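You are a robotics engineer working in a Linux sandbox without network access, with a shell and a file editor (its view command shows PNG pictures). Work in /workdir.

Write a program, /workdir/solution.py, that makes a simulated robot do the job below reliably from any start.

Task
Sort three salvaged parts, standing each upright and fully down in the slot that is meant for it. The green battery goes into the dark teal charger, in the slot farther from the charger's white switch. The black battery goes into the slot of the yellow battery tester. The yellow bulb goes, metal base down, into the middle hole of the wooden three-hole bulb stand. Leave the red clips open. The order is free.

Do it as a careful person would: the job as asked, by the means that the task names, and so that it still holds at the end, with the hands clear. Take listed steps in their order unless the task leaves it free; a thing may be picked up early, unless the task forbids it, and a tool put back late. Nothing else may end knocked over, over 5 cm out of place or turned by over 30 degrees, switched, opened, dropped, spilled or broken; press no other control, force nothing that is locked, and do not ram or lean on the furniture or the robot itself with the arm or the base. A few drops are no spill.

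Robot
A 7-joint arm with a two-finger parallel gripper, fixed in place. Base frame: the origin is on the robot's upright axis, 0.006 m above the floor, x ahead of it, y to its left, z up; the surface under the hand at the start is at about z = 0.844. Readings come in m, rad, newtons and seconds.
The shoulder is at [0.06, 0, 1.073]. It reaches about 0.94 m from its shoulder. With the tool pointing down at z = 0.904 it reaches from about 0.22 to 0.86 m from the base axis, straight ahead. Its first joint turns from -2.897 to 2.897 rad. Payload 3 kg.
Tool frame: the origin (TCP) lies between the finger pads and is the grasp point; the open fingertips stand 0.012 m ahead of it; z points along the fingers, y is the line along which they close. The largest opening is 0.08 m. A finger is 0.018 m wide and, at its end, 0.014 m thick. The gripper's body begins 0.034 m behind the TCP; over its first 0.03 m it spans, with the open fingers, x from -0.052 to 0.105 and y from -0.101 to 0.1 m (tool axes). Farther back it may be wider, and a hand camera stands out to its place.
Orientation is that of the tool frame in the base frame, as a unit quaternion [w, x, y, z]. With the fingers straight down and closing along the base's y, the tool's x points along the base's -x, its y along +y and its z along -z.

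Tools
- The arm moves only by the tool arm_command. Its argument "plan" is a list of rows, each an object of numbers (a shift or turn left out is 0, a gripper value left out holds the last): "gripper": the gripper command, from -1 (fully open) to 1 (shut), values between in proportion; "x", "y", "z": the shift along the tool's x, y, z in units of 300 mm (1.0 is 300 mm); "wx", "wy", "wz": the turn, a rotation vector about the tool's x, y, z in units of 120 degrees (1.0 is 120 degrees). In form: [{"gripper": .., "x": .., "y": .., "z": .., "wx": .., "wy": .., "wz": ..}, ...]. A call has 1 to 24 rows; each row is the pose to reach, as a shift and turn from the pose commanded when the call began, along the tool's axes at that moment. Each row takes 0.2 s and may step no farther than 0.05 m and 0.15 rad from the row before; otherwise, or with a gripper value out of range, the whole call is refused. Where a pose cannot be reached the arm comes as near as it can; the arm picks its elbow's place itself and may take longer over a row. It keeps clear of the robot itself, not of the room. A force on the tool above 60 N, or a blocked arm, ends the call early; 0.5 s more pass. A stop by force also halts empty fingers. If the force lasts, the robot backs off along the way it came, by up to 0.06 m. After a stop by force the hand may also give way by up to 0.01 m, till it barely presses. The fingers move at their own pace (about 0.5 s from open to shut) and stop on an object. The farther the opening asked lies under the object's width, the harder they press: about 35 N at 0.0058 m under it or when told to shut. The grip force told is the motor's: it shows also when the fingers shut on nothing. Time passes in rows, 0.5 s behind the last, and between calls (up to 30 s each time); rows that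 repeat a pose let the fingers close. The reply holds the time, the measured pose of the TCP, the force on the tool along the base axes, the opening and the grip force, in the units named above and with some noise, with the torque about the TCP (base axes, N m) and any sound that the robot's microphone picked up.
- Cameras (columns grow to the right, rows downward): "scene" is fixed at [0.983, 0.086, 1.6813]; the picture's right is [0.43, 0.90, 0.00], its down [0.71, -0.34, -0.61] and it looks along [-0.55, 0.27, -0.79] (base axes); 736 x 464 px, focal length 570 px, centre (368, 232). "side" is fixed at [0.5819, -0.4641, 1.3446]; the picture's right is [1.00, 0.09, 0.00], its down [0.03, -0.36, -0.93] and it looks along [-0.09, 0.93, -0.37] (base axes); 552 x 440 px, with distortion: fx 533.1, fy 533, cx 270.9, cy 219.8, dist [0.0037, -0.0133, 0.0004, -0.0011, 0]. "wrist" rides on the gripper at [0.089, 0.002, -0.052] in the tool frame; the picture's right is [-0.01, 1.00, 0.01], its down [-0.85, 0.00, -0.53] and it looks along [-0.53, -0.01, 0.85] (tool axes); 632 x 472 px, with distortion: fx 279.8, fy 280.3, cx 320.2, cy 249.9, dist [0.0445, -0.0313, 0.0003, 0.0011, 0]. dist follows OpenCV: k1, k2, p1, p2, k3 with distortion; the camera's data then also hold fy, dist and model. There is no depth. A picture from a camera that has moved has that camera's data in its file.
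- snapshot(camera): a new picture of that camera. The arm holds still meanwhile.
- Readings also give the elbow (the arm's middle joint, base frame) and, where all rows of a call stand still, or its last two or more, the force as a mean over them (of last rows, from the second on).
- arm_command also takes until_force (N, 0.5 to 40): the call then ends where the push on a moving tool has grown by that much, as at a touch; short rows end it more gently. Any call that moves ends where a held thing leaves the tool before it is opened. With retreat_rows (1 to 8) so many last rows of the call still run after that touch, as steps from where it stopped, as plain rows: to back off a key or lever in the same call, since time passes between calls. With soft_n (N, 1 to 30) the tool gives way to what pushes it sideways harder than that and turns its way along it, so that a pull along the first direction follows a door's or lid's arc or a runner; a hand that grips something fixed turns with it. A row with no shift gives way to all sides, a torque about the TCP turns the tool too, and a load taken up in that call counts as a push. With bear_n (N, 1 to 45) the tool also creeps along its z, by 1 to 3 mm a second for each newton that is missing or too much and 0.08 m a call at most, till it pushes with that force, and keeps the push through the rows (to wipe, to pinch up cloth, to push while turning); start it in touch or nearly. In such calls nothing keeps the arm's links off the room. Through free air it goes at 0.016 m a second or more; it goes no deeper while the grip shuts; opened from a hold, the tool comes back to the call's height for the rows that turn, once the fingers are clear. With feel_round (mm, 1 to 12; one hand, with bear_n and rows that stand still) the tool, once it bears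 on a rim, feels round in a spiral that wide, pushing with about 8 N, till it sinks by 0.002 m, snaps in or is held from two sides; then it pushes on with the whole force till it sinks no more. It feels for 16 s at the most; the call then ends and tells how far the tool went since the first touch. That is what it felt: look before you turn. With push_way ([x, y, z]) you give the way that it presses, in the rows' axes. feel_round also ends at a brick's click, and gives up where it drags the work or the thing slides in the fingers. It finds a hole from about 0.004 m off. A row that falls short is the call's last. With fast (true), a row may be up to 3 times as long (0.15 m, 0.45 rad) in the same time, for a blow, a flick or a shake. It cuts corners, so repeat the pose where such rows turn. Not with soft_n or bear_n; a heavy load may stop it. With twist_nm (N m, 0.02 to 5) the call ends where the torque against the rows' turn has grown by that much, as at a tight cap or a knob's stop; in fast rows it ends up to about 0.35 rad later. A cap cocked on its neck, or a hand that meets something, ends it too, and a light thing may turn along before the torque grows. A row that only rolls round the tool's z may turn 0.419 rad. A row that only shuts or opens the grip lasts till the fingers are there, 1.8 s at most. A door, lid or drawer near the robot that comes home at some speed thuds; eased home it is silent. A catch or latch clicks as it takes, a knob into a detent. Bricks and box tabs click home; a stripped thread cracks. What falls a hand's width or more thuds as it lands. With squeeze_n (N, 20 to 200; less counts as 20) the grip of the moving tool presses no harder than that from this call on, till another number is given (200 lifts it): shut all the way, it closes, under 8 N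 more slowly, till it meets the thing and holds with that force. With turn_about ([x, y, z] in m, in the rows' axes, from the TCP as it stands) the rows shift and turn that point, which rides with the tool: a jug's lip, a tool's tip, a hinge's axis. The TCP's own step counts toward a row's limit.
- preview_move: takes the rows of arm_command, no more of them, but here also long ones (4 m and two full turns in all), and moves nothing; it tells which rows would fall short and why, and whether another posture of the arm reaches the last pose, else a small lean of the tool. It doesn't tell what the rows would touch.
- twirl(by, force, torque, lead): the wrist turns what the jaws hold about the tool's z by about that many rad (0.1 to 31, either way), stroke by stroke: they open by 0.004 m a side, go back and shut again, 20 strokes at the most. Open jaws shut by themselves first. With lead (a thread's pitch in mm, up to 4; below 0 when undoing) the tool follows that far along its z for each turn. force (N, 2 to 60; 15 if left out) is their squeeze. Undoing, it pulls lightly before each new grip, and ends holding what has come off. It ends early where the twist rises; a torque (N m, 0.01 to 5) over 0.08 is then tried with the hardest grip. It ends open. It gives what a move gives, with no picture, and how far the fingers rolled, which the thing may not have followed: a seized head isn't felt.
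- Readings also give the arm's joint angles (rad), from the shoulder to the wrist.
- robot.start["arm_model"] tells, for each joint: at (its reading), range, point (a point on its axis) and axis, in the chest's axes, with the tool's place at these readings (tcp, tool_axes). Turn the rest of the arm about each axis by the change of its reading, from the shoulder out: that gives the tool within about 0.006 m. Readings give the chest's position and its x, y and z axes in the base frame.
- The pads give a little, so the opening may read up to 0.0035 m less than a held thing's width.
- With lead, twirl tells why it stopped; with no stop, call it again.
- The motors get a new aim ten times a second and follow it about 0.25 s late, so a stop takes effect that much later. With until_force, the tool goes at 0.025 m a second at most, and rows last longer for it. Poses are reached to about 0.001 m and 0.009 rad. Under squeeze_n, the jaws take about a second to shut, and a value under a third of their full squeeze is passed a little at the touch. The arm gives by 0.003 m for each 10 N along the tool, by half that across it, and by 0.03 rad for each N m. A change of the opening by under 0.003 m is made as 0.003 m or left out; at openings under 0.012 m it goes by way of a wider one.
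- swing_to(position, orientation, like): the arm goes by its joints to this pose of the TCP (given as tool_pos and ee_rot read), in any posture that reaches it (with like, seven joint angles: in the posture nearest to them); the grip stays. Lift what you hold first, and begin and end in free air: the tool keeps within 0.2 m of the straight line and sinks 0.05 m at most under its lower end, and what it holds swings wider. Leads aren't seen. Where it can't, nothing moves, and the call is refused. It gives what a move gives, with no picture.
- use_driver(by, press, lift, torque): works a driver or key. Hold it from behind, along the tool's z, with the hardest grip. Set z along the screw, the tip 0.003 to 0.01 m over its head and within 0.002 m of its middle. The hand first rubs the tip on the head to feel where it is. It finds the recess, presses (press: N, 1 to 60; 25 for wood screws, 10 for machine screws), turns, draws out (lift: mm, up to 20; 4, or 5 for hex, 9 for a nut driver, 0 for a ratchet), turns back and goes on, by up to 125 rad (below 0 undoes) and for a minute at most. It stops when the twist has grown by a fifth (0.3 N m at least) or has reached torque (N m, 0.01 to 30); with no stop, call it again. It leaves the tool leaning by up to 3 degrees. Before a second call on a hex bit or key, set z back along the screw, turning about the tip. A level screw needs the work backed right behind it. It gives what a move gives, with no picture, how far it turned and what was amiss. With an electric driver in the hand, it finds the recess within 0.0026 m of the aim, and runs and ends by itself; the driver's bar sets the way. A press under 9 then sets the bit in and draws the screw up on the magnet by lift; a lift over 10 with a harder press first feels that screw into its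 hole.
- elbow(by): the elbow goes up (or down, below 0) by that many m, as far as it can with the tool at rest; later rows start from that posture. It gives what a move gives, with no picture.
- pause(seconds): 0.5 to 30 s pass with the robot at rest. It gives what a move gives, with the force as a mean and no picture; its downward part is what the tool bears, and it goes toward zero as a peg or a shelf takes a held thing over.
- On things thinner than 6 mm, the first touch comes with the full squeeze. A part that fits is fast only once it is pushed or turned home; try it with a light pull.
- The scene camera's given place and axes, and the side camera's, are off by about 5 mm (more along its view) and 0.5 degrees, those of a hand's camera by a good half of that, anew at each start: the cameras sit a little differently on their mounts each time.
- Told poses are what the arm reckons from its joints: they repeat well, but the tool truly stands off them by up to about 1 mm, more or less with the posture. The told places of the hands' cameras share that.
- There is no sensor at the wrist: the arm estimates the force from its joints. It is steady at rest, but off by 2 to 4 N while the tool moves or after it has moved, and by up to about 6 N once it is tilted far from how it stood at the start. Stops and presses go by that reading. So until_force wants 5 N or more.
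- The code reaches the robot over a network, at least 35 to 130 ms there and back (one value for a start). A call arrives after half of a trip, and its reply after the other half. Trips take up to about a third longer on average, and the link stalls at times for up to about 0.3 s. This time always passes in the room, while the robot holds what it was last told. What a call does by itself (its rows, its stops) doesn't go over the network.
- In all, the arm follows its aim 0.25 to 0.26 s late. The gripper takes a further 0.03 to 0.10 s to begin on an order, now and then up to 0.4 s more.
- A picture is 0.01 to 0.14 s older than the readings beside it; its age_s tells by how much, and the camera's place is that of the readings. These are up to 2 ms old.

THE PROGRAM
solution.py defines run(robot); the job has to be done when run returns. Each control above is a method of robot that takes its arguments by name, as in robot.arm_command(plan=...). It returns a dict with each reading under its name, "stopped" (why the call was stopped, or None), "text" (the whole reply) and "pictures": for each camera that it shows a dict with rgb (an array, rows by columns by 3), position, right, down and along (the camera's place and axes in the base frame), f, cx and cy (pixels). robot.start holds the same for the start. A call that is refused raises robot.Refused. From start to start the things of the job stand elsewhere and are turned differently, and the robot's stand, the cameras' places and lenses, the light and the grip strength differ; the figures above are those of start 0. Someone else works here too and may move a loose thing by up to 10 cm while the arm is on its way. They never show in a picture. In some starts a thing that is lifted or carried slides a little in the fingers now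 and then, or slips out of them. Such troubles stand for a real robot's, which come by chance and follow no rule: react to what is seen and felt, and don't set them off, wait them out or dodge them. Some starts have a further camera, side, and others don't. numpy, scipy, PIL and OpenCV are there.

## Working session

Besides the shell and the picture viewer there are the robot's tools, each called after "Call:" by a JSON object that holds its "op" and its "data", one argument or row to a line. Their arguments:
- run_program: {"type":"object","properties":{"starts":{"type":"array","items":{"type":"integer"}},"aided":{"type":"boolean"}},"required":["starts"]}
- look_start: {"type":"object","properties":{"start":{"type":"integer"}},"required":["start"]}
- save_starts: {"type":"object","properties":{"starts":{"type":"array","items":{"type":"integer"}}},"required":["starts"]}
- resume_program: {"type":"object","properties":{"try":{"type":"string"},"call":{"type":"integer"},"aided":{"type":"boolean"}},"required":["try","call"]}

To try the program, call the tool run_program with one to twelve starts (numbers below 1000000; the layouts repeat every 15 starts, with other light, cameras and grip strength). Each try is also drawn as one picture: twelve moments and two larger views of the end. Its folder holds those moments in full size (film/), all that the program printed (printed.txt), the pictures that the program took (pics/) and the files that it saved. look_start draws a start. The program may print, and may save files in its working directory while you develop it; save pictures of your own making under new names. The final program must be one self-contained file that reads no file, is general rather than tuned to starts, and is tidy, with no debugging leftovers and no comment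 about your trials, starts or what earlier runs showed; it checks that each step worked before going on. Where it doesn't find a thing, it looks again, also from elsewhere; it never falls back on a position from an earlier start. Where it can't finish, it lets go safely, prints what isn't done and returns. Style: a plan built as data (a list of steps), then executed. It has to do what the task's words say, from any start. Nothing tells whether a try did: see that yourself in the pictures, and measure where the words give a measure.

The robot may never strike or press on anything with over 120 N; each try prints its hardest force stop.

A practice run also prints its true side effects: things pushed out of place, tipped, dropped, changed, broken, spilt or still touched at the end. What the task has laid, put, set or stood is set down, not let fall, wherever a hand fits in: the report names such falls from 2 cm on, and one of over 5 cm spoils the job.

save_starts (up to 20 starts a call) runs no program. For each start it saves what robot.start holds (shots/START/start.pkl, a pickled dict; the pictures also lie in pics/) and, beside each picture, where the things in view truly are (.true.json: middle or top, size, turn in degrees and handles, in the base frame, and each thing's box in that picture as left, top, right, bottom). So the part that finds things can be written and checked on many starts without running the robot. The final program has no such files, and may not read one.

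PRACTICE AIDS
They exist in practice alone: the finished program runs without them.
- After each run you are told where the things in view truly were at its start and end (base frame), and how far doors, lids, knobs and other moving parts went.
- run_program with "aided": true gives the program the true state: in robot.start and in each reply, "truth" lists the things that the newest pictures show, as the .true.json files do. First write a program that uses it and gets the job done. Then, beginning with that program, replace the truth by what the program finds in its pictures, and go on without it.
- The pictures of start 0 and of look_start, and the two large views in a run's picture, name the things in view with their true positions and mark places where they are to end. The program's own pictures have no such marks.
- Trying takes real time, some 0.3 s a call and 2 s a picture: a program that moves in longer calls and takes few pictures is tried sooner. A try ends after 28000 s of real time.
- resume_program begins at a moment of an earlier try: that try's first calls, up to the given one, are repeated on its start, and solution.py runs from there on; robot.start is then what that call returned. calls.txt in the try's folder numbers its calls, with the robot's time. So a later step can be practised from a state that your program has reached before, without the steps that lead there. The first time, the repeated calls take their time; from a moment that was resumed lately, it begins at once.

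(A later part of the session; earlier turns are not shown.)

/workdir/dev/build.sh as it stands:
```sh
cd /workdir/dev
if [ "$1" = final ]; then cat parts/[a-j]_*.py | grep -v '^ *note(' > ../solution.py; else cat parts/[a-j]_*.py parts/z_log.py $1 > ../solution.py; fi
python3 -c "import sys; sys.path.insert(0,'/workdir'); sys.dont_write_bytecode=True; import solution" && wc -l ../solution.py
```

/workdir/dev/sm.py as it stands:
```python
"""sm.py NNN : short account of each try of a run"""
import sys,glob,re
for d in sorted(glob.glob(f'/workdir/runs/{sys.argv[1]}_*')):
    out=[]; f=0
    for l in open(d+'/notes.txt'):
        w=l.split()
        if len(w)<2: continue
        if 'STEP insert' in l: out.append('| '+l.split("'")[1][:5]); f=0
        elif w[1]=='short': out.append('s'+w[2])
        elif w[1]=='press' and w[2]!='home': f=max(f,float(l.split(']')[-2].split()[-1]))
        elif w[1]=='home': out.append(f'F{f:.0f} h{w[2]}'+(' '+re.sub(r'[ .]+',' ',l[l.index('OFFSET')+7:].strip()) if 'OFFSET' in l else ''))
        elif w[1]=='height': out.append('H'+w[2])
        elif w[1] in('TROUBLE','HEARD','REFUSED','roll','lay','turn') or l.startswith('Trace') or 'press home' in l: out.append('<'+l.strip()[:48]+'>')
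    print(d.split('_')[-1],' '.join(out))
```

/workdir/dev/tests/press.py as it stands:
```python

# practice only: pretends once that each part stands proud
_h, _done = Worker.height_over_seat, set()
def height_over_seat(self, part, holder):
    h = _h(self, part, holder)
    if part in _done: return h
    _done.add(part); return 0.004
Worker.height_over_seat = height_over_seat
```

Call:
{"op": "run_program", "data": {
  "starts": [200,201,202,203,204,205,206,207]
}}

```text
start 200: the program ran to its end; ended at 250 s after 152 calls; force stops 0; side effects: none; picture: runs/028_start200/film.png
truly, at the start (base frame, m): rechargeable battery middle [0.489, -0.308, 0.886], turned -58.0 degrees; left charger slot top [0.689, -0.529, 0.89], turned -137.0 degrees; alkaline battery middle [0.524, -0.252, 0.886], turned -169.0 degrees; battery tester slot top [0.226, -0.413, 0.884], turned -124.0 degrees; light bulb middle [0.406, -0.79, 0.949], turned -137.0 degrees; middle bulb stand hole top [0.337, -0.539, 0.868], turned -140.0 degrees; battery tray middle [0.504, -0.353, 0.866], turned -131.0 degrees; battery tester clip middle [0.243, -0.425, 0.953], turned to 100.0 degrees (shut 0.0, open 100.0); light bulb middle [0.388, -0.496, 0.921], turned -140.0 degrees; used battery box middle [0.638, -0.393, 0.892], turned -137.0 degrees; battery tester middle [0.196, -0.393, 0.895], turned -124.0 degrees; battery tester button middle [0.163, -0.37, 0.887], slid to -0.0 (shut 0.0, open 0.003); bulb stand middle [0.337, -0.539, 0.873], turned -140.0 degrees; light bulb middle [0.286, -0.581, 0.921], turned -140.0 degrees
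truly, at the end (base frame, m): rechargeable battery middle [0.69, -0.53, 0.916], turned -57.0 degrees; left charger slot top [0.689, -0.529, 0.89], turned -137.0 degrees; alkaline battery middle [0.226, -0.413, 0.91], turned -156.0 degrees; battery tester slot top [0.226, -0.413, 0.884], turned -124.0 degrees; light bulb middle [0.337, -0.539, 0.921], turned 47.0 degrees; middle bulb stand hole top [0.337, -0.539, 0.868], turned -140.0 degrees; battery tester clip middle [0.243, -0.425, 0.953], turned to 100.0 degrees (shut 0.0, open 100.0); light bulb middle [0.388, -0.497, 0.921], turned -140.0 degrees; battery tray middle [0.504, -0.353, 0.866], turned -131.0 degrees; battery tester button middle [0.163, -0.37, 0.888], slid to -0.0 (shut 0.0, open 0.003); battery tester middle [0.196, -0.393, 0.895], turned -124.0 degrees; light bulb middle [0.286, -0.581, 0.921], turned -140.0 degrees; bulb stand middle [0.337, -0.539, 0.873], turned -140.0 degrees; used battery box middle [0.638, -0.393, 0.892], turned -137.0 degrees
truly, parts that move: battery tester clip turns from 0 (shut) to 100 (open) degrees: 100 at the start, 100 to 100 on the way, 100 at the end; battery tester button slides from 0 (shut) to 3 (open) mm: -0 at the start, -0 to -0 on the way, -0 at the end; battery charger switch turns from -12 (shut) to 12 (open) degrees: -12 at the start, -12 to -12 on the way, -12 at the end; right charger clip turns from 0 (shut) to 100 (open) degrees: 100 at the start, 100 to 100 on the way, 100 at the end; left charger clip turns from 0 (shut) to 100 (open) degrees: 100 at the start, 100 to 100 on the way, 100 at the end; blue cabinet drawer in the fifth row and first col slides from 0 (shut) to 95 (open) mm: 0 at the start, 0 to 0 on the way, 0 at the end; bulb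 tester switch turns from -12 (shut) to 12 (open) degrees: -12 at the start, -12 to -12 on the way, -12 at the end; blue cabinet drawer in the fifth row and fifth col slides from 0 (shut) to 95 (open) mm: 0 at the start, 0 to 0 on the way, 0 at the end

start 201: the program ran to its end; ended at 246 s after 154 calls; force stops 0; side effects: none; picture: runs/028_start201/film.png
truly, at the start (base frame, m): rechargeable battery middle [0.621, 0.236, 0.876], turned 73.0 degrees; left charger slot top [0.857, 0.325, 0.881], turned -88.0 degrees; alkaline battery middle [0.559, 0.332, 0.876], turned 104.0 degrees; battery tester slot top [0.449, 0.037, 0.875], turned -81.0 degrees; light bulb middle [0.868, -0.06, 0.94], turned -88.0 degrees; middle bulb stand hole top [0.617, 0.044, 0.858], turned -71.0 degrees; battery tester clip middle [0.47, 0.04, 0.943], turned to 100.0 degrees (shut 0.0, open 100.0); light bulb middle [0.596, 0.107, 0.912], turned -71.0 degrees; battery tester button middle [0.374, 0.025, 0.878], slid to -0.0 (shut 0.0, open 0.003); battery tester middle [0.413, 0.031, 0.886], turned -81.0 degrees; light bulb middle [0.638, -0.018, 0.912], turned -71.0 degrees; bulb stand middle [0.617, 0.044, 0.864], turned -71.0 degrees; battery tray middle [0.6, 0.292, 0.857], turned -80.0 degrees; game disc middle [0.612, -0.168, 0.869], turned -88.0 degrees; used battery box middle [0.72, 0.376, 0.883], turned -88.0 degrees
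truly, at the end (base frame, m): rechargeable battery middle [0.858, 0.325, 0.907], turned 110.0 degrees; left charger slot top [0.857, 0.325, 0.881], turned -88.0 degrees; alkaline battery middle [0.45, 0.037, 0.9], turned 90.0 degrees; battery tester slot top [0.45, 0.037, 0.875], turned -81.0 degrees; light bulb middle [0.617, 0.044, 0.912], turned -62.0 degrees; middle bulb stand hole top [0.617, 0.044, 0.858], turned -71.0 degrees; battery tester clip middle [0.472, 0.04, 0.943], turned to 100.0 degrees (shut 0.0, open 100.0); light bulb middle [0.596, 0.107, 0.912], turned -71.0 degrees; battery tester button middle [0.375, 0.025, 0.878], slid to -0.0 (shut 0.0, open 0.003); battery tester middle [0.415, 0.031, 0.886], turned -81.0 degrees; light bulb middle [0.638, -0.018, 0.912], turned -71.0 degrees; battery tray middle [0.6, 0.292, 0.857], turned -80.0 degrees; bulb stand middle [0.617, 0.044, 0.864], turned -71.0 degrees; used battery box middle [0.72, 0.376, 0.883], turned -88.0 degrees
truly, parts that move: battery tester clip turns from 0 (shut) to 100 (open) degrees: 100 at the start, 100 to 100 on the way, 100 at the end; battery tester button slides from 0 (shut) to 3 (open) mm: -0 at the start, -0 to -0 on the way, -0 at the end; battery charger switch turns from -12 (shut) to 12 (open) degrees: -12 at the start, -12 to -12 on the way, -12 at the end; right charger clip turns from 0 (shut) to 100 (open) degrees: 100 at the start, 100 to 100 on the way, 100 at the end; left charger clip turns from 0 (shut) to 100 (open) degrees: 100 at the start, 100 to 100 on the way, 100 at the end; blue cabinet drawer in the fifth row and first col slides from 0 (shut) to 95 (open) mm: 0 at the start, 0 to 0 on the way, 0 at the end; blue cabinet drawer in the fifth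 row and second co slides from 0 (shut) to 95 (open) mm: 0 at the start, 0 to 0 on the way, 0 at the end; blue cabinet drawer in the fourth row and first co slides from 0 (shut) to 95 (open) mm: 0 at the start, 0 to 0 on the way, 0 at the end

start 202: the program ran to its end; ended at 230 s after 143 calls; force stops 0; side effects: none; picture: runs/028_start202/film.png
truly, at the start (base frame, m): rechargeable battery middle [0.653, -0.172, 0.885], turned 95.0 degrees; left charger slot top [0.772, -0.386, 0.889], turned -136.0 degrees; alkaline battery middle [0.531, -0.179, 0.885], turned 24.0 degrees; battery tester slot top [0.28, -0.289, 0.883], turned -137.0 degrees; light bulb middle [0.496, -0.654, 0.948], turned -136.0 degrees; middle bulb stand hole top [0.399, -0.408, 0.867], turned -135.0 degrees; battery tray middle [0.569, -0.219, 0.865], turned -126.0 degrees; battery tester clip middle [0.294, -0.305, 0.951], turned to 100.0 degrees (shut 0.0, open 100.0)
truly, at the end (base frame, m): rechargeable battery middle [0.772, -0.387, 0.915], turned 77.0 degrees; left charger slot top [0.772, -0.386, 0.889], turned -136.0 degrees; alkaline battery middle [0.28, -0.29, 0.909], turned 9.0 degrees; battery tester slot top [0.28, -0.289, 0.883], turned -137.0 degrees; light bulb middle [0.399, -0.408, 0.92], turned 69.0 degrees; middle bulb stand hole top [0.399, -0.408, 0.867], turned -135.0 degrees; battery tester clip middle [0.295, -0.305, 0.952], turned to 100.0 degrees (shut 0.0, open 100.0); light bulb middle [0.446, -0.361, 0.92], turned -135.0 degrees; battery tray middle [0.569, -0.219, 0.865], turned -126.0 degrees; battery tester button middle [0.228, -0.233, 0.886], slid to -0.0 (shut 0.0, open 0.003); battery tester middle [0.256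, -0.263, 0.894], turned -137.0 degrees; light bulb middle [0.352, -0.454, 0.92], turned -135.0 degrees; bulb stand middle [0.399, -0.408, 0.872], turned -135.0 degrees; used battery box middle [0.717, -0.251, 0.891], turned -136.0 degrees; spare drawer knob middle [0.713, -0.541, 1.186], turned -71.0 degrees; right charger clip middle [0.758, -0.429, 0.958], turned to 100.0 degrees (shut 0.0, open 100.0)
truly, parts that move: battery tester clip turns from 0 (shut) to 100 (open) degrees: 100 at the start, 100 to 100 on the way, 100 at the end; battery tester button slides from 0 (shut) to 3 (open) mm: -0 at the start, -0 to -0 on the way, -0 at the end; top left bench drawer slides from 0 (shut) to 560 (open) mm: 0 at the start, 0 to 0 on the way, 0 at the end; battery charger switch turns from -12 (shut) to 12 (open) degrees: -12 at the start, -12 to -12 on the way, -12 at the end; right charger clip turns from 0 (shut) to 100 (open) degrees: 100 at the start, 100 to 100 on the way, 100 at the end; left charger clip turns from 0 (shut) to 100 (open) degrees: 100 at the start, 100 to 100 on the way, 100 at the end; blue cabinet drawer in the fifth row and first col slides from 0 (shut) to 95 (open) mm: 0 at the start, 0 to 0 on the way, 0 at the end; bulb tester switch turns from -12 (shut) to 12 (open) degrees: -12 at the start, -12 to -12 on the way, -12 at the end

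start 203: the program ran to its end; ended at 268 s after 167 calls; force stops 0; side effects: none; picture: runs/028_start203/film.png
truly, at the start (base frame, m): rechargeable battery middle [0.539, 0.123, 0.889], turned -13.0 degrees; left charger slot top [0.801, 0.274, 0.893], turned -83.0 degrees; alkaline battery middle [0.513, 0.237, 0.889], turned -87.0 degrees; battery tester slot top [0.432, -0.063, 0.887], turned -83.0 degrees; light bulb middle [0.846, -0.108, 0.952], turned -83.0 degrees; middle bulb stand hole top [0.59, -0.036, 0.871], turned -78.0 degrees; battery tester clip middle [0.453, -0.06, 0.956], turned to 100.0 degrees (shut 0.0, open 100.0); light bulb middle [0.576, 0.028, 0.924], turned -78.0 degrees; battery tester button middle [0.357, -0.072, 0.89], slid to -0.0 (shut 0.0, open 0.003); battery tester middle [0.396, -0.067, 0.898], turned -83.0 degrees; light bulb middle [0.604, -0.101, 0.924], turned -78.0 degrees; battery tray middle [0.56, 0.212, 0.869], turned -69.0 degrees; bulb stand middle [0.59, -0.036, 0.876], turned -78.0 degrees
truly, at the end (base frame, m): rechargeable battery middle [0.801, 0.274, 0.919], turned 9.0 degrees; left charger slot top [0.801, 0.274, 0.893], turned -83.0 degrees; alkaline battery middle [0.433, -0.063, 0.913], turned -109.0 degrees; battery tester slot top [0.432, -0.063, 0.887], turned -83.0 degrees; light bulb middle [0.589, -0.038, 0.924], turned 121.0 degrees; middle bulb stand hole top [0.59, -0.036, 0.871], turned -78.0 degrees; light bulb middle [0.576, 0.028, 0.924], turned -78.0 degrees; battery tester clip middle [0.453, -0.06, 0.956], turned to 100.0 degrees (shut 0.0, open 100.0); battery tray middle [0.56, 0.212, 0.869], turned -69.0 degrees; light bulb middle [0.604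, -0.101, 0.924], turned -78.0 degrees; battery tester middle [0.396, -0.067, 0.898], turned -83.0 degrees; battery tester button middle [0.357, -0.072, 0.891], slid to -0.0 (shut 0.0, open 0.003); bulb stand middle [0.59, -0.036, 0.876], turned -78.0 degrees; used battery box middle [0.66, 0.313, 0.896], turned -83.0 degrees; cabinet foot middle [0.878, 0.214, 1.185], turned -35.0 degrees; spare drawer knob middle [0.888, 0.134, 1.19], turned -18.0 degrees
truly, parts that move: battery tester clip turns from 0 (shut) to 100 (open) degrees: 100 at the start, 100 to 100 on the way, 100 at the end; battery tester button slides from 0 (shut) to 3 (open) mm: -0 at the start, -0 to -0 on the way, -0 at the end; right charger clip turns from 0 (shut) to 100 (open) degrees: 100 at the start, 100 to 100 on the way, 100 at the end; left charger clip turns from 0 (shut) to 100 (open) degrees: 100 at the start, 100 to 100 on the way, 100 at the end; battery charger switch turns from -12 (shut) to 12 (open) degrees: -12 at the start, -12 to -12 on the way, -12 at the end; bulb tester switch turns from -12 (shut) to 12 (open) degrees: -12 at the start, -12 to -12 on the way, -12 at the end; blue cabinet drawer in the fifth row and fifth col slides from 0 (shut) to 95 (open) mm: 0 at the start, 0 to 0 on the way, 0 at the end; blue cabinet drawer in the fifth row and fourth co slides from 0 (shut) to 95 (open) mm: 0 at the start, 0 to 0 on the way, 0 at the end
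Trying again: standing the black battery in the tester, as it slid in the fingers.

start 204: the program ran to its end; ended at 273 s after 163 calls; force stops 0; side effects: none; picture: runs/028_start204/film.png
truly, at the start (base frame, m): rechargeable battery middle [0.442, 0.438, 0.888], turned 24.0 degrees; left charger slot top [0.643, 0.6, 0.893], turned -51.0 degrees; alkaline battery middle [0.516, 0.395, 0.888], turned -47.0 degrees; battery tester slot top [0.51, 0.137, 0.887], turned -37.0 degrees; light bulb middle [0.887, 0.303, 0.952], turned -51.0 degrees; middle bulb stand hole top [0.641, 0.238, 0.87], turned -63.0 degrees; battery tester clip middle [0.523, 0.155, 0.955], turned to 100.0 degrees (shut 0.0, open 100.0); battery tester button middle [0.465, 0.076, 0.89], slid to -0.0 (shut 0.0, open 0.003); battery tester middle [0.489, 0.109, 0.898], turned -37.0 degrees; light bulb middle [0.67, 0.179, 0.924], turned -63.0 degrees; light bulb middle [0.611, 0.297, 0.924], turned -63.0 degrees; bulb stand middle [0.641, 0.238, 0.876], turned -63.0 degrees; battery tray middle [0.457, 0.417, 0.869], turned -57.0 degrees
truly, at the end (base frame, m): rechargeable battery middle [0.643, 0.6, 0.918], turned 27.0 degrees; left charger slot top [0.643, 0.6, 0.893], turned -51.0 degrees; alkaline battery middle [0.51, 0.138, 0.912], turned -11.0 degrees; battery tester slot top [0.51, 0.137, 0.887], turned -37.0 degrees; light bulb middle [0.641, 0.238, 0.924], turned 125.0 degrees; middle bulb stand hole top [0.641, 0.238, 0.87], turned -63.0 degrees; battery tester clip middle [0.523, 0.155, 0.955], turned to 100.0 degrees (shut 0.0, open 100.0); light bulb middle [0.611, 0.297, 0.924], turned -63.0 degrees; battery tray middle [0.457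, 0.417, 0.869], turned -57.0 degrees; battery tester button middle [0.465, 0.076, 0.89], slid to -0.0 (shut 0.0, open 0.003); battery tester middle [0.489, 0.109, 0.898], turned -37.0 degrees; light bulb middle [0.67, 0.179, 0.924], turned -63.0 degrees; bulb stand middle [0.641, 0.238, 0.876], turned -63.0 degrees; used battery box middle [0.503, 0.557, 0.895], turned -51.0 degrees
truly, parts that move: battery tester clip turns from 0 (shut) to 100 (open) degrees: 100 at the start, 100 to 100 on the way, 100 at the end; battery tester button slides from 0 (shut) to 3 (open) mm: -0 at the start, -0 to -0 on the way, -0 at the end; battery charger switch turns from -12 (shut) to 12 (open) degrees: -12 at the start, -12 to -12 on the way, -12 at the end; right charger clip turns from 0 (shut) to 100 (open) degrees: 100 at the start, 100 to 100 on the way, 100 at the end; left charger clip turns from 0 (shut) to 100 (open) degrees: 100 at the start, 100 to 100 on the way, 100 at the end; blue cabinet drawer in the fifth row and first col slides from 0 (shut) to 95 (open) mm: 0 at the start, 0 to 0 on the way, 0 at the end; blue cabinet drawer in the fifth row and third col slides from 0 (shut) to 95 (open) mm: 0 at the start, 0 to 0 on the way, 0 at the end; bulb tester switch turns from -12 (shut) to 12 (open) degrees: -12 at the start, -12 to -12 on the way, -12 at the end

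start 205: the program ran to its end; ended at 248 s after 155 calls; force stops 0; side effects: none; picture: runs/028_start205/film.png
truly, at the start (base frame, m): rechargeable battery middle [0.584, -0.036, 0.879], turned 119.0 degrees; left charger slot top [0.832, 0.047, 0.884], turned -93.0 degrees; alkaline battery middle [0.584, 0.113, 0.879], turned -35.0 degrees; battery tester slot top [0.421, -0.217, 0.878], turned -81.0 degrees; light bulb middle [0.814, -0.338, 0.943], turned -93.0 degrees; middle bulb stand hole top [0.58, -0.224, 0.861], turned -75.0 degrees; battery tray middle [0.573, 0.042, 0.86], turned -80.0 degrees; used battery box middle [0.7, 0.108, 0.887], turned -93.0 degrees
truly, at the end (base frame, m): rechargeable battery middle [0.833, 0.046, 0.909], turned 151.0 degrees; left charger slot top [0.832, 0.047, 0.884], turned -93.0 degrees; alkaline battery middle [0.421, -0.217, 0.903], turned -19.0 degrees; battery tester slot top [0.421, -0.217, 0.878], turned -81.0 degrees; light bulb middle [0.579, -0.226, 0.915], turned -57.0 degrees; middle bulb stand hole top [0.581, -0.225, 0.861], turned -75.0 degrees; light bulb middle [0.564, -0.161, 0.915], turned -75.0 degrees; battery tester clip middle [0.442, -0.214, 0.946], turned to 100.0 degrees (shut 0.0, open 100.0); battery tray middle [0.573, 0.042, 0.86], turned -80.0 degrees; battery tester middle [0.385, -0.223, 0.889], turned -81.0 degrees; battery tester button middle [0.346, -0.229, 0.881], slid to -0.0 (shut 0.0, open 0.003); used battery box middle [0.7, 0.108, 0.887], turned -93.0 degrees; light bulb middle [0.597, -0.288, 0.915], turned -75.0 degrees; bulb stand middle [0.581, -0.225, 0.867], turned -75.0 degrees; right charger clip middle [0.852, 0.006, 0.952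], turned to 100.0 degrees (shut 0.0, open 100.0); left charger clip middle [0.854, 0.046, 0.952], turned to 100.0 degrees (shut 0.0, open 100.0)
truly, parts that move: battery tester clip turns from 0 (shut) to 100 (open) degrees: 100 at the start, 100 to 100 on the way, 100 at the end; left charger clip turns from 0 (shut) to 100 (open) degrees: 100 at the start, 100 to 100 on the way, 100 at the end; battery tester button slides from 0 (shut) to 3 (open) mm: -0 at the start, -0 to -0 on the way, -0 at the end; right charger clip turns from 0 (shut) to 100 (open) degrees: 100 at the start, 100 to 100 on the way, 100 at the end; battery charger switch turns from -12 (shut) to 12 (open) degrees: -12 at the start, -12 to -12 on the way, -12 at the end; top left bench drawer slides from 0 (shut) to 560 (open) mm: 0 at the start, 0 to 0 on the way, 0 at the end; blue cabinet drawer in the fifth row and first col slides from 0 (shut) to 95 (open) mm: 0 at the start, 0 to 0 on the way, 0 at the end; blue cabinet drawer in the fifth row and second co slides from 0 (shut) to 95 (open) mm: 0 at the start, 0 to 0 on the way, 0 at the end

start 206: the program ran to its end; ended at 302 s after 182 calls; force stops 0; side effects: none; picture: runs/028_start206/film.png
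truly, at the start (base frame, m): rechargeable battery middle [0.543, 0.127, 0.871], turned -59.0 degrees; left charger slot top [0.831, 0.197, 0.876], turned -89.0 degrees; alkaline battery middle [0.584, 0.114, 0.871], turned 111.0 degrees; battery tester slot top [0.438, -0.104, 0.87], turned -94.0 degrees; light bulb middle [0.84, -0.188, 0.935], turned -89.0 degrees; middle bulb stand hole top [0.609, -0.085, 0.853], turned -70.0 degrees; light bulb middle [0.586, -0.023, 0.907], turned -70.0 degrees; battery tray middle [0.583, 0.153, 0.852], turned -69.0 degrees; battery tester clip middle [0.459, -0.105, 0.938], turned to 100.0 degrees (shut 0.0, open 100.0); used battery box middle [0.695, 0.249, 0.878], turned -89.0 degrees; light bulb middle [0.632, -0.147, 0.907], turned -70.0 degrees; bulb stand middle [0.609, -0.085, 0.859], turned -70.0 degrees; spare drawer knob middle [0.905, 0.049, 1.172], turned -24.0 degrees; right charger clip middle [0.854, 0.157, 0.944], turned to 100.0 degrees (shut 0.0, open 100.0); battery tester button middle [0.362, -0.099, 0.873], slid to -0.0 (shut 0.0, open 0.003); battery tester middle [0.402, -0.101, 0.881], turned -94.0 degrees
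truly, at the end (base frame, m): rechargeable battery middle [0.832, 0.196, 0.901], turned -33.0 degrees; left charger slot top [0.831, 0.197, 0.876], turned -89.0 degrees; alkaline battery middle [0.438, -0.105, 0.895], turned -11.0 degrees; battery tester slot top [0.438, -0.104, 0.87], turned -94.0 degrees; light bulb middle [0.608, -0.086, 0.907], turned -58.0 degrees; middle bulb stand hole top [0.609, -0.085, 0.853], turned -70.0 degrees; light bulb middle [0.586, -0.023, 0.907], turned -70.0 degrees; battery tester clip middle [0.459, -0.105, 0.938], turned to 100.0 degrees (shut 0.0, open 100.0); battery tray middle [0.583, 0.154, 0.852], turned -69.0 degrees; battery tester button middle [0.362, -0.099, 0.873], slid to -0.0 (shut 0.0, open 0.003); battery tester middle [0.402, -0.101, 0.881], turned -94.0 degrees; light bulb middle [0.632, -0.147, 0.907], turned -70.0 degrees; bulb stand middle [0.609, -0.085, 0.859], turned -70.0 degrees; used battery box middle [0.695, 0.249, 0.878], turned -89.0 degrees; spare drawer knob middle [0.905, 0.049, 1.172], turned -24.0 degrees; right charger clip middle [0.854, 0.157, 0.944], turned to 100.0 degrees (shut 0.0, open 100.0)
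truly, parts that move: battery tester clip turns from 0 (shut) to 100 (open) degrees: 100 at the start, 100 to 100 on the way, 100 at the end; right charger clip turns from 0 (shut) to 100 (open) degrees: 100 at the start, 100 to 100 on the way, 100 at the end; battery tester button slides from 0 (shut) to 3 (open) mm: -0 at the start, -0 to -0 on the way, -0 at the end; left charger clip turns from 0 (shut) to 100 (open) degrees: 100 at the start, 100 to 100 on the way, 100 at the end; top left bench drawer slides from 0 (shut) to 560 (open) mm: 0 at the start, 0 to 0 on the way, 0 at the end; battery charger switch turns from -12 (shut) to 12 (open) degrees: -12 at the start, -12 to -12 on the way, -12 at the end; blue cabinet drawer in the fifth row and first col slides from 0 (shut) to 95 (open) mm: 0 at the start, 0 to 0 on the way, 0 at the end; blue cabinet drawer in the fifth row and third col slides from 0 (shut) to 95 (open) mm: 0 at the start, 0 to 0 on the way, 0 at the end
Trying again: standing the black battery in the tester, as it slipped out of the fingers.

start 207: the program ran to its end; ended at 238 s after 148 calls; force stops 0; side effects: none; picture: runs/028_start207/film.png
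truly, at the start (base frame, m): rechargeable battery middle [0.598, 0.182, 0.884], turned -148.0 degrees; left charger slot top [0.825, 0.158, 0.889], turned -85.0 degrees; alkaline battery middle [0.525, 0.107, 0.884], turned 22.0 degrees; battery tester slot top [0.455, -0.156, 0.883], turned -82.0 degrees; light bulb middle [0.858, -0.225, 0.948], turned -85.0 degrees; middle bulb stand hole top [0.606, -0.149, 0.866], turned -66.0 degrees; battery tray middle [0.575, 0.12, 0.865], turned -85.0 degrees
truly, at the end (base frame, m): rechargeable battery middle [0.825, 0.158, 0.914], turned -141.0 degrees; left charger slot top [0.825, 0.159, 0.889], turned -85.0 degrees; alkaline battery middle [0.456, -0.156, 0.908], turned 22.0 degrees; battery tester slot top [0.455, -0.156, 0.883], turned -82.0 degrees; light bulb middle [0.605, -0.149, 0.92], turned -56.0 degrees; middle bulb stand hole top [0.606, -0.149, 0.866], turned -66.0 degrees; light bulb middle [0.579, -0.089, 0.92], turned -66.0 degrees; battery tester clip middle [0.477, -0.153, 0.951], turned to 100.0 degrees (shut 0.0, open 100.0); battery tray middle [0.575, 0.12, 0.865], turned -85.0 degrees; used battery box middle [0.686, 0.202, 0.889], turned -85.0 degrees; battery tester button middle [0.38, -0.166, 0.886], slid to -0.0 (shut 0.0, open 0.003); battery tester middle [0.42, -0.161, 0.894], turned -82.0 degrees; bulb stand middle [0.606, -0.149, 0.872], turned -66.0 degrees; light bulb middle [0.633, -0.209, 0.92], turned -66.0 degrees; right charger clip middle [0.85, 0.121, 0.957], turned to 100.0 degrees (shut 0.0, open 100.0); left charger clip middle [0.847, 0.16, 0.957], turned to 100.0 degrees (shut 0.0, open 100.0)
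truly, parts that move: battery tester clip turns from 0 (shut) to 100 (open) degrees: 100 at the start, 100 to 100 on the way, 100 at the end; battery tester button slides from 0 (shut) to 3 (open) mm: -0 at the start, -0 to -0 on the way, -0 at the end; left charger clip turns from 0 (shut) to 100 (open) degrees: 100 at the start, 100 to 100 on the way, 100 at the end; right charger clip turns from 0 (shut) to 100 (open) degrees: 100 at the start, 100 to 100 on the way, 100 at the end; top left bench drawer slides from 0 (shut) to 560 (open) mm: 0 at the start, 0 to 0 on the way, 0 at the end; battery charger switch turns from -12 (shut) to 12 (open) degrees: -12 at the start, -12 to -12 on the way, -12 at the end; blue cabinet drawer in the fifth row and first col slides from 0 (shut) to 95 (open) mm: 0 at the start, 0 to 0 on the way, 0 at the end; bulb tester switch turns from -12 (shut) to 12 (open) degrees: -12 at the start, -12 to -12 on the way, -12 at the end
```

```bash
cd /workdir/dev; python3 sm.py 028; grep -n -A14 "STEP grasp ('black" ../runs/028_start206/notes.txt | cut -c1-170 | head -42; grep -E "STEP|TROUB|HEARD|REFUS" ../runs/028_start204/notes.txt | cut -c1-60 | tr '\n' ' ' | sed 's/STEP //g; s/([^)]*)//g'
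```

```text
start200 | yello s-0.5 F5 h-0.5 H-0.3 | black s-0.4 F13 h-0.4 H0.4 | green s-1.0 F6 h-1.0 H-0.1
start201 | yello s-0.4 F8 h-0.4 H-0.5 | black s0.1 F15 h0.1 H0.5 | green s3.5 F11 h0.3 H0.6
start202 | yello s-0.4 F9 h-0.4 H-0.3 | black s-1.2 F12 h-1.3 H-0.7 | green s-0.2 F4 h-0.9 H-0.2
start203 | yello s-0.4 F7 h-0.4 H-0.4 <[88] TROUBLE it slid in the fingers> | black s-1.0 F11 h-1.0 H-1.1 | green s0.7 F3 h-0.5 H-0.4
start204 | yello s-0.5 F5 h-0.5 H-0.3 | black s0.2 F7 h0.0 H0.2 | green s-0.5 F6 h-0.5 H0.3
start205 | yello s-0.3 F7 h-0.3 H-0.8 | black s-0.1 F8 h-0.1 H0.1 | green s-0.2 F5 h-0.6 H-0.1
start206 | yello s0.1 F9 h0.1 H-0.3 <[88] TROUBLE it slipped out of the fingers> | black s-0.3 F12 h-0.4 H-0.3 | green s0.2 F6 h0.2 H0.2
start207 | yello s0.3 F6 h0.3 H0.6 | black s-0.2 F9 h-1.0 H-0.2 | green s0.5 F4 h-0.5 H0.2
114:[77] STEP grasp ('black battery', 'tester')
115-[83] travel 2 [ 0.18  0.18 -0.03  2.15  0.2   0.91  0.92] off 0.03
116-[84] measure black battery 1 [0.584 0.114 0.887] moved [ 0.6  0.2 -0.8] support 0.72 
117-[86] measure black battery 1 [0.584 0.114 0.888] moved [0.2 0.3 0.2] support 0.61 
118-[87] STEP lift ('black battery', 'tester')
119-[88] TROUBLE it slipped out of the fingers
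120-[88] STEP clear_hand ('black battery', 'tester')
121-[90] STEP find_holder ('black battery', 'tester')
122-[90] look tester 0.9 0.8
123-[95] travel 2 [-0.29 -0.52  0.01  2.78  0.01  0.89 -2.54] off 0.01
124-[96] look tester -0.9 1.15
125-[98] travel 1 [ 0.2  -0.35  0.    2.79 -0.87  0.94 -1.34] off 0.01
126-[99] candidates tester 2 [(1.0, array([ 0.435, -0.11 ,  0.869]))]
127-[99] measure tester 2 [ 0.437 -0.104  0.87 ] moved [-0.1  0.1 -0. ] support 0.95 
128-[99] measure tester 2 [ 0.437 -0.104  0.87 ] moved [2.  5.9 0.5] support 0.95 
--
149:[107] STEP grasp ('black battery', 'tester')
150-[113] travel 2 [ 0.18  0.18 -0.03  2.15  0.2   0.91  0.92] off 0.03
151-[114] measure black battery 1 [0.584 0.114 0.887] moved [ 0.9 -0.  -0.9] support 0.80 
152-[116] measure black battery 1 [0.583 0.114 0.888] moved [0.4 0.3 0.2] support 0.78 
153-[117] STEP lift ('black battery', 'tester')
154-[119] in hand [ 2.7  0.1 -5.1] [0.  0.3] support 0.78
155-[119] in hand [ 2.1  0.1 -4.8] [0.  1.2] support 0.82
156-[119] in hand [ 3.2  0.1 -5.2] [ 0.  -0.6] support 0.86
157-[120] STEP carry ('black battery', 'tester')
158-[126] travel 2 [-0.13 -0.39  0.02  2.84 -0.02  0.51 -3.04] off 0.02
159-[127] in hand [ 3.1  0.2 -5.1] [0.  0.3] support 0.94
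160-[127] measure tester 1 [ 0.438 -0.104  0.871] moved [0.9 0.1 1.1] support 0.95 
161-[127] STEP insert ('black battery', 'tester')
162-[129] short -0.3 False [0.2 0.6 0.7]
163-[130] press [-0.143 -0.685  0.312] [-3.1  2.3 11.5]
[0] survey  [10] calibrate  [17] find_wall  [24] clear_hand  [24] find_holder  [32] find_part  [39] stand_up  [39] choose_grip  [39] grasp  [47] lift  [50] carry  [54] insert  [58] release  [60] inspect  [68] clear_hand  [68] find_holder  [75] find_part  [83] stand_up  [83] choose_grip  [83] grasp  [90] lift  [93] carry  [100] insert  [104] release  [106] inspect  [118] clear_hand  [118] find_holder  [127] find_part  [135] stand_up  [135] choose_grip  [135] grasp  [141] lift  [144] carry  [147] insert  [151] release  [153] inspect  [159] withdraw  
```

View /workdir/runs/028_start206/film.png

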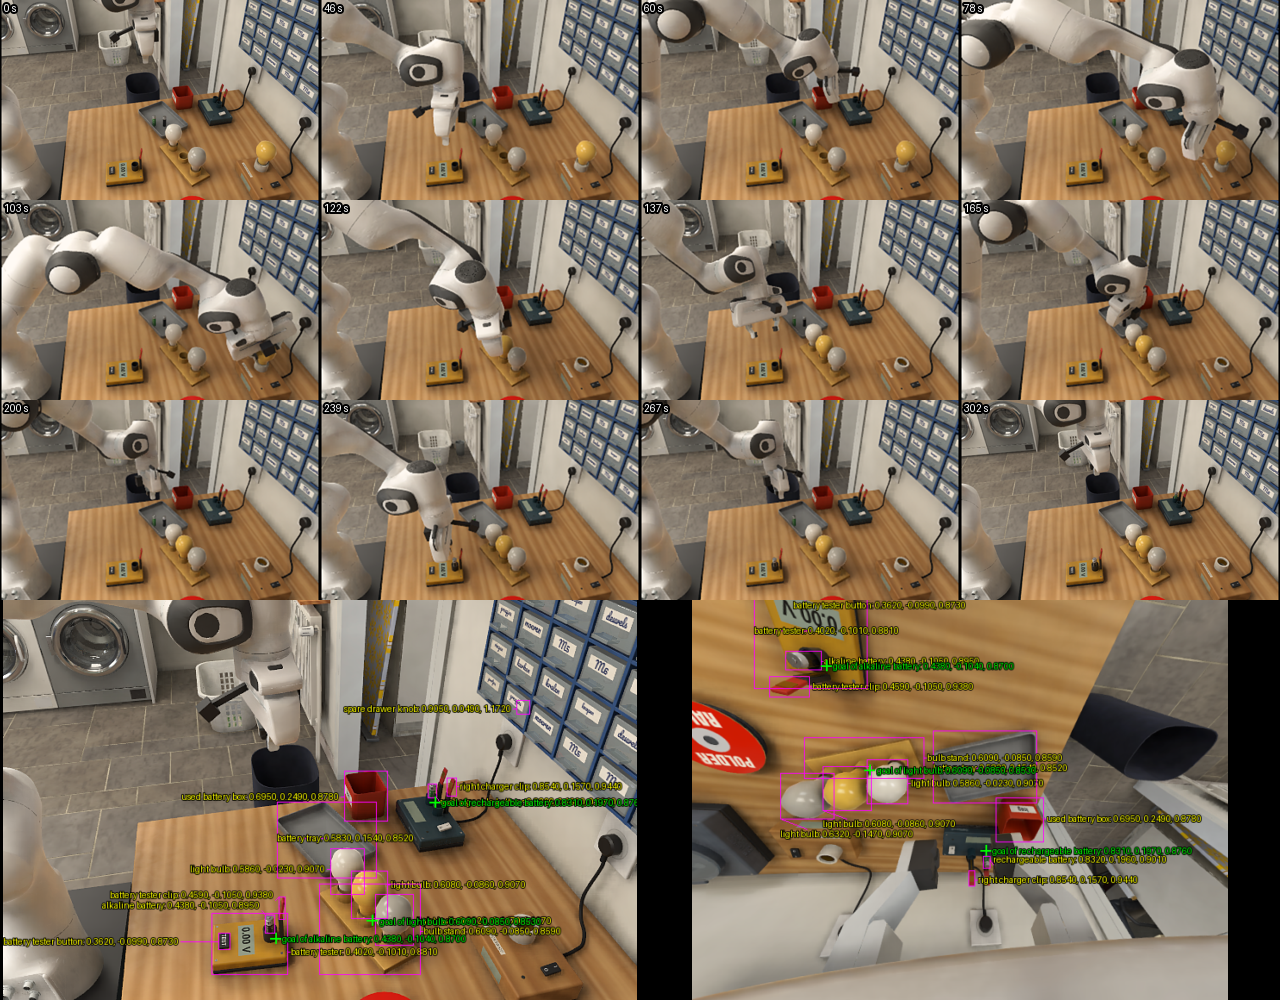

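```bash
cd /workdir/dev; cat tests/corner.py; sh build.sh "tests/press.py tests/corner.py"
```

```text
# practice only: lays each battery once along a wall in a corner of the tray
SORTING[:] = SORTING[1:]
_carry, _done = Worker.carry, set()
_fw = Worker.find_wall
def find_wall(self): _fw(self); self.find("tray", [(0.9, 0.3), (-0.9, 0.3)])
PREPARING[-1] = (find_wall, Worker.survey)
def carry(self, part, holder):
    if part in _done: return _carry(self, part, holder)
    _done.add(part)
    rng = np.random.default_rng(int(abs(self.pick.p[0]) * 1e6))
    tray = self.bench.poses["tray"]
    for _ in range(60):
        s = rng.choice([-1, 1], 2); k = rng.integers(2)
        foot = tray.p + tray.R @ [s[0] * 0.087, s[1] * 0.052, 0]; foot[2] = self.taken_from.p[2] + BATTERY_FOOT + 0.004
        d = -s[k] * tray.R[:, k]
        T = turn(0.4 * np.cross(UP, d))
        put = self.hand_for(Pose(foot - BATTERY_FOOT * T[:, 2], T), T @ hand_axes(bearing(d) + rng.choice([0, np.pi]), self.grip.pitch))
        if self.merit(self.bench.room(), put, 0.03) > 0.3: break
    self.mover.travel(shifted(put, 0.05 * UP)); self.arm.line(put, step=0.01)
    self.arm.fingers(0.02); self.back_out(0.04); self.arm.fingers(0)
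    self.mover.check(None)
HANDLING[:] = [(carry if a is _carry else a, carry if b is _carry else b) for a, b in HANDLING]
ATTEMPTS = 5
1823 ../solution.py
```

Call:
{"op": "run_program", "data": {
  "starts": [111,208],
  "aided": true
}}

```text
start 111: the program ran to its end; ended at 526 s after 384 calls; force stops 0; side effects: none; picture: runs/029_start111/film.png
truly, at the start (base frame, m): rechargeable battery middle [0.621, 0.236, 0.876], turned 73.0 degrees; left charger slot top [0.857, 0.325, 0.881], turned -88.0 degrees; alkaline battery middle [0.559, 0.332, 0.876], turned 104.0 degrees; battery tester slot top [0.449, 0.037, 0.875], turned -81.0 degrees; light bulb middle [0.868, -0.06, 0.94], turned -88.0 degrees; middle bulb stand hole top [0.617, 0.044, 0.858], turned -71.0 degrees; battery tester clip middle [0.47, 0.04, 0.943], turned to 100.0 degrees (shut 0.0, open 100.0); light bulb middle [0.596, 0.107, 0.912], turned -71.0 degrees; battery tray middle [0.6, 0.292, 0.857], turned -80.0 degrees; battery tester button middle [0.374, 0.025, 0.878], slid to -0.0 (shut 0.0, open 0.003); battery tester middle [0.413, 0.031, 0.886], turned -81.0 degrees; used battery box middle [0.72, 0.376, 0.883], turned -88.0 degrees; bulb stand middle [0.617, 0.044, 0.864], turned -71.0 degrees
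truly, at the end (base frame, m): rechargeable battery middle [0.557, 0.225, 0.858], turned -172.0 degrees; left charger slot top [0.857, 0.325, 0.881], turned -88.0 degrees; alkaline battery middle [0.579, 0.227, 0.858], turned -1.0 degrees; battery tester slot top [0.449, 0.037, 0.875], turned -81.0 degrees; light bulb middle [0.868, -0.06, 0.94], turned -88.0 degrees; middle bulb stand hole top [0.617, 0.044, 0.858], turned -71.0 degrees; battery tester clip middle [0.47, 0.04, 0.943], turned to 100.0 degrees (shut 0.0, open 100.0); light bulb middle [0.596, 0.107, 0.912], turned -71.0 degrees; battery tester button middle [0.374, 0.025, 0.878], slid to -0.0 (shut 0.0, open 0.003); battery tester middle [0.413, 0.031, 0.886], turned -81.0 degrees; battery tray middle [0.6, 0.292, 0.857], turned -80.0 degrees; light bulb middle [0.638, -0.018, 0.912], turned -71.0 degrees; bulb stand middle [0.617, 0.044, 0.864], turned -71.0 degrees; used battery box middle [0.72, 0.376, 0.883], turned -88.0 degrees
truly, parts that move: battery tester clip turns from 0 (shut) to 100 (open) degrees: 100 at the start, 100 to 100 on the way, 100 at the end; battery tester button slides from 0 (shut) to 3 (open) mm: -0 at the start, -0 to -0 on the way, -0 at the end; top left bench drawer slides from 0 (shut) to 560 (open) mm: 0 at the start, 0 to 0 on the way, 0 at the end; battery charger switch turns from -12 (shut) to 12 (open) degrees: -12 at the start, -12 to -12 on the way, -12 at the end; right charger clip turns from 0 (shut) to 100 (open) degrees: 100 at the start, 100 to 100 on the way, 100 at the end; left charger clip turns from 0 (shut) to 100 (open) degrees: 100 at the start, 100 to 100 on the way, 100 at the end; blue cabinet drawer in the fifth row and first col slides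 from 0 (shut) to 95 (open) mm: 0 at the start, 0 to 0 on the way, 0 at the end
Trying again: standing the black battery in the tester, as it slipped out of the fingers.
Trying again: standing the black battery in the tester, as it lies where the fingertips cannot get at it.
Trying again: standing the black battery in the tester, as it lies where the fingertips cannot get at it.
Trying again: standing the black battery in the tester, as it lies where the fingertips cannot get at it.
Not done: standing the black battery in the tester, as it lies where the fingertips cannot get at it.
Trying again: standing the green battery in the charger, as it slipped out of the fingers.
Trying again: standing the green battery in the charger, as it lies where the fingertips cannot get at it.
Trying again: standing the green battery in the charger, as it lies where the fingertips cannot get at it.
Trying again: standing the green battery in the charger, as it lies where the fingertips cannot get at it.
Not done: standing the green battery in the charger, as it lies where the fingertips cannot get at it.

start 208: the program ran to its end; ended at 390 s after 265 calls; force stops 0; side effects: none; picture: runs/029_start208/film.png
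truly, at the start (base frame, m): rechargeable battery middle [0.588, 0.22, 0.88], turned -169.0 degrees; left charger slot top [0.812, 0.19, 0.884], turned -84.0 degrees; alkaline battery middle [0.538, 0.107, 0.88], turned 135.0 degrees; battery tester slot top [0.428, -0.143, 0.878], turned -90.0 degrees; light bulb middle [0.851, -0.193, 0.943], turned -84.0 degrees; middle bulb stand hole top [0.588, -0.109, 0.862], turned -66.0 degrees; battery tester clip middle [0.45, -0.142, 0.946], turned to 100.0 degrees (shut 0.0, open 100.0); battery tester button middle [0.352, -0.143, 0.881], slid to -0.0 (shut 0.0, open 0.003); battery tester middle [0.392, -0.143, 0.889], turned -90.0 degrees; light bulb middle [0.561, -0.048, 0.915], turned -66.0 degrees; light bulb middle [0.615, -0.169, 0.915], turned -66.0 degrees; bulb stand middle [0.588, -0.109, 0.867], turned -66.0 degrees; game disc middle [0.602, -0.318, 0.873], turned -84.0 degrees; disc rest middle [0.602, -0.318, 0.861], turned -84.0 degrees
truly, at the end (base frame, m): rechargeable battery middle [0.813, 0.191, 0.91], turned 1.0 degrees; left charger slot top [0.812, 0.19, 0.884], turned -84.0 degrees; alkaline battery middle [0.429, -0.143, 0.904], turned 175.0 degrees; battery tester slot top [0.428, -0.143, 0.878], turned -90.0 degrees; light bulb middle [0.851, -0.193, 0.943], turned -84.0 degrees; middle bulb stand hole top [0.588, -0.109, 0.862], turned -66.0 degrees; light bulb middle [0.561, -0.048, 0.915], turned -66.0 degrees; battery tester clip middle [0.45, -0.142, 0.947], turned to 100.0 degrees (shut 0.0, open 100.0); battery tray middle [0.555, 0.14, 0.86], turned -78.0 degrees; used battery box middle [0.672, 0.232, 0.884], turned -84.0 degrees; light bulb middle [0.615, -0.169, 0.915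], turned -66.0 degrees; bulb stand middle [0.588, -0.109, 0.867], turned -66.0 degrees; battery tester button middle [0.352, -0.143, 0.881], slid to -0.0 (shut 0.0, open 0.003); battery tester middle [0.392, -0.143, 0.889], turned -90.0 degrees; right charger clip middle [0.838, 0.153, 0.953], turned to 100.0 degrees (shut 0.0, open 100.0); left charger clip middle [0.834, 0.193, 0.953], turned to 100.0 degrees (shut 0.0, open 100.0)
truly, parts that move: battery tester clip turns from 0 (shut) to 100 (open) degrees: 100 at the start, 100 to 100 on the way, 100 at the end; battery tester button slides from 0 (shut) to 3 (open) mm: -0 at the start, -0 to -0 on the way, -0 at the end; left charger clip turns from 0 (shut) to 100 (open) degrees: 100 at the start, 100 to 100 on the way, 100 at the end; right charger clip turns from 0 (shut) to 100 (open) degrees: 100 at the start, 100 to 100 on the way, 100 at the end; battery charger switch turns from -12 (shut) to 12 (open) degrees: -12 at the start, -12 to -12 on the way, -12 at the end; top left bench drawer slides from 0 (shut) to 560 (open) mm: 0 at the start, 0 to 0 on the way, 0 at the end; blue cabinet drawer in the fifth row and first col slides from 0 (shut) to 95 (open) mm: 0 at the start, 0 to 0 on the way, 0 at the end; blue cabinet drawer in the fifth row and second co slides from 0 (shut) to 95 (open) mm: 0 at the start, 0 to 0 on the way, 0 at the end
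Trying again: standing the black battery in the tester, as it slipped out of the fingers.
Trying again: standing the green battery in the charger, as it slipped out of the fingers.
```

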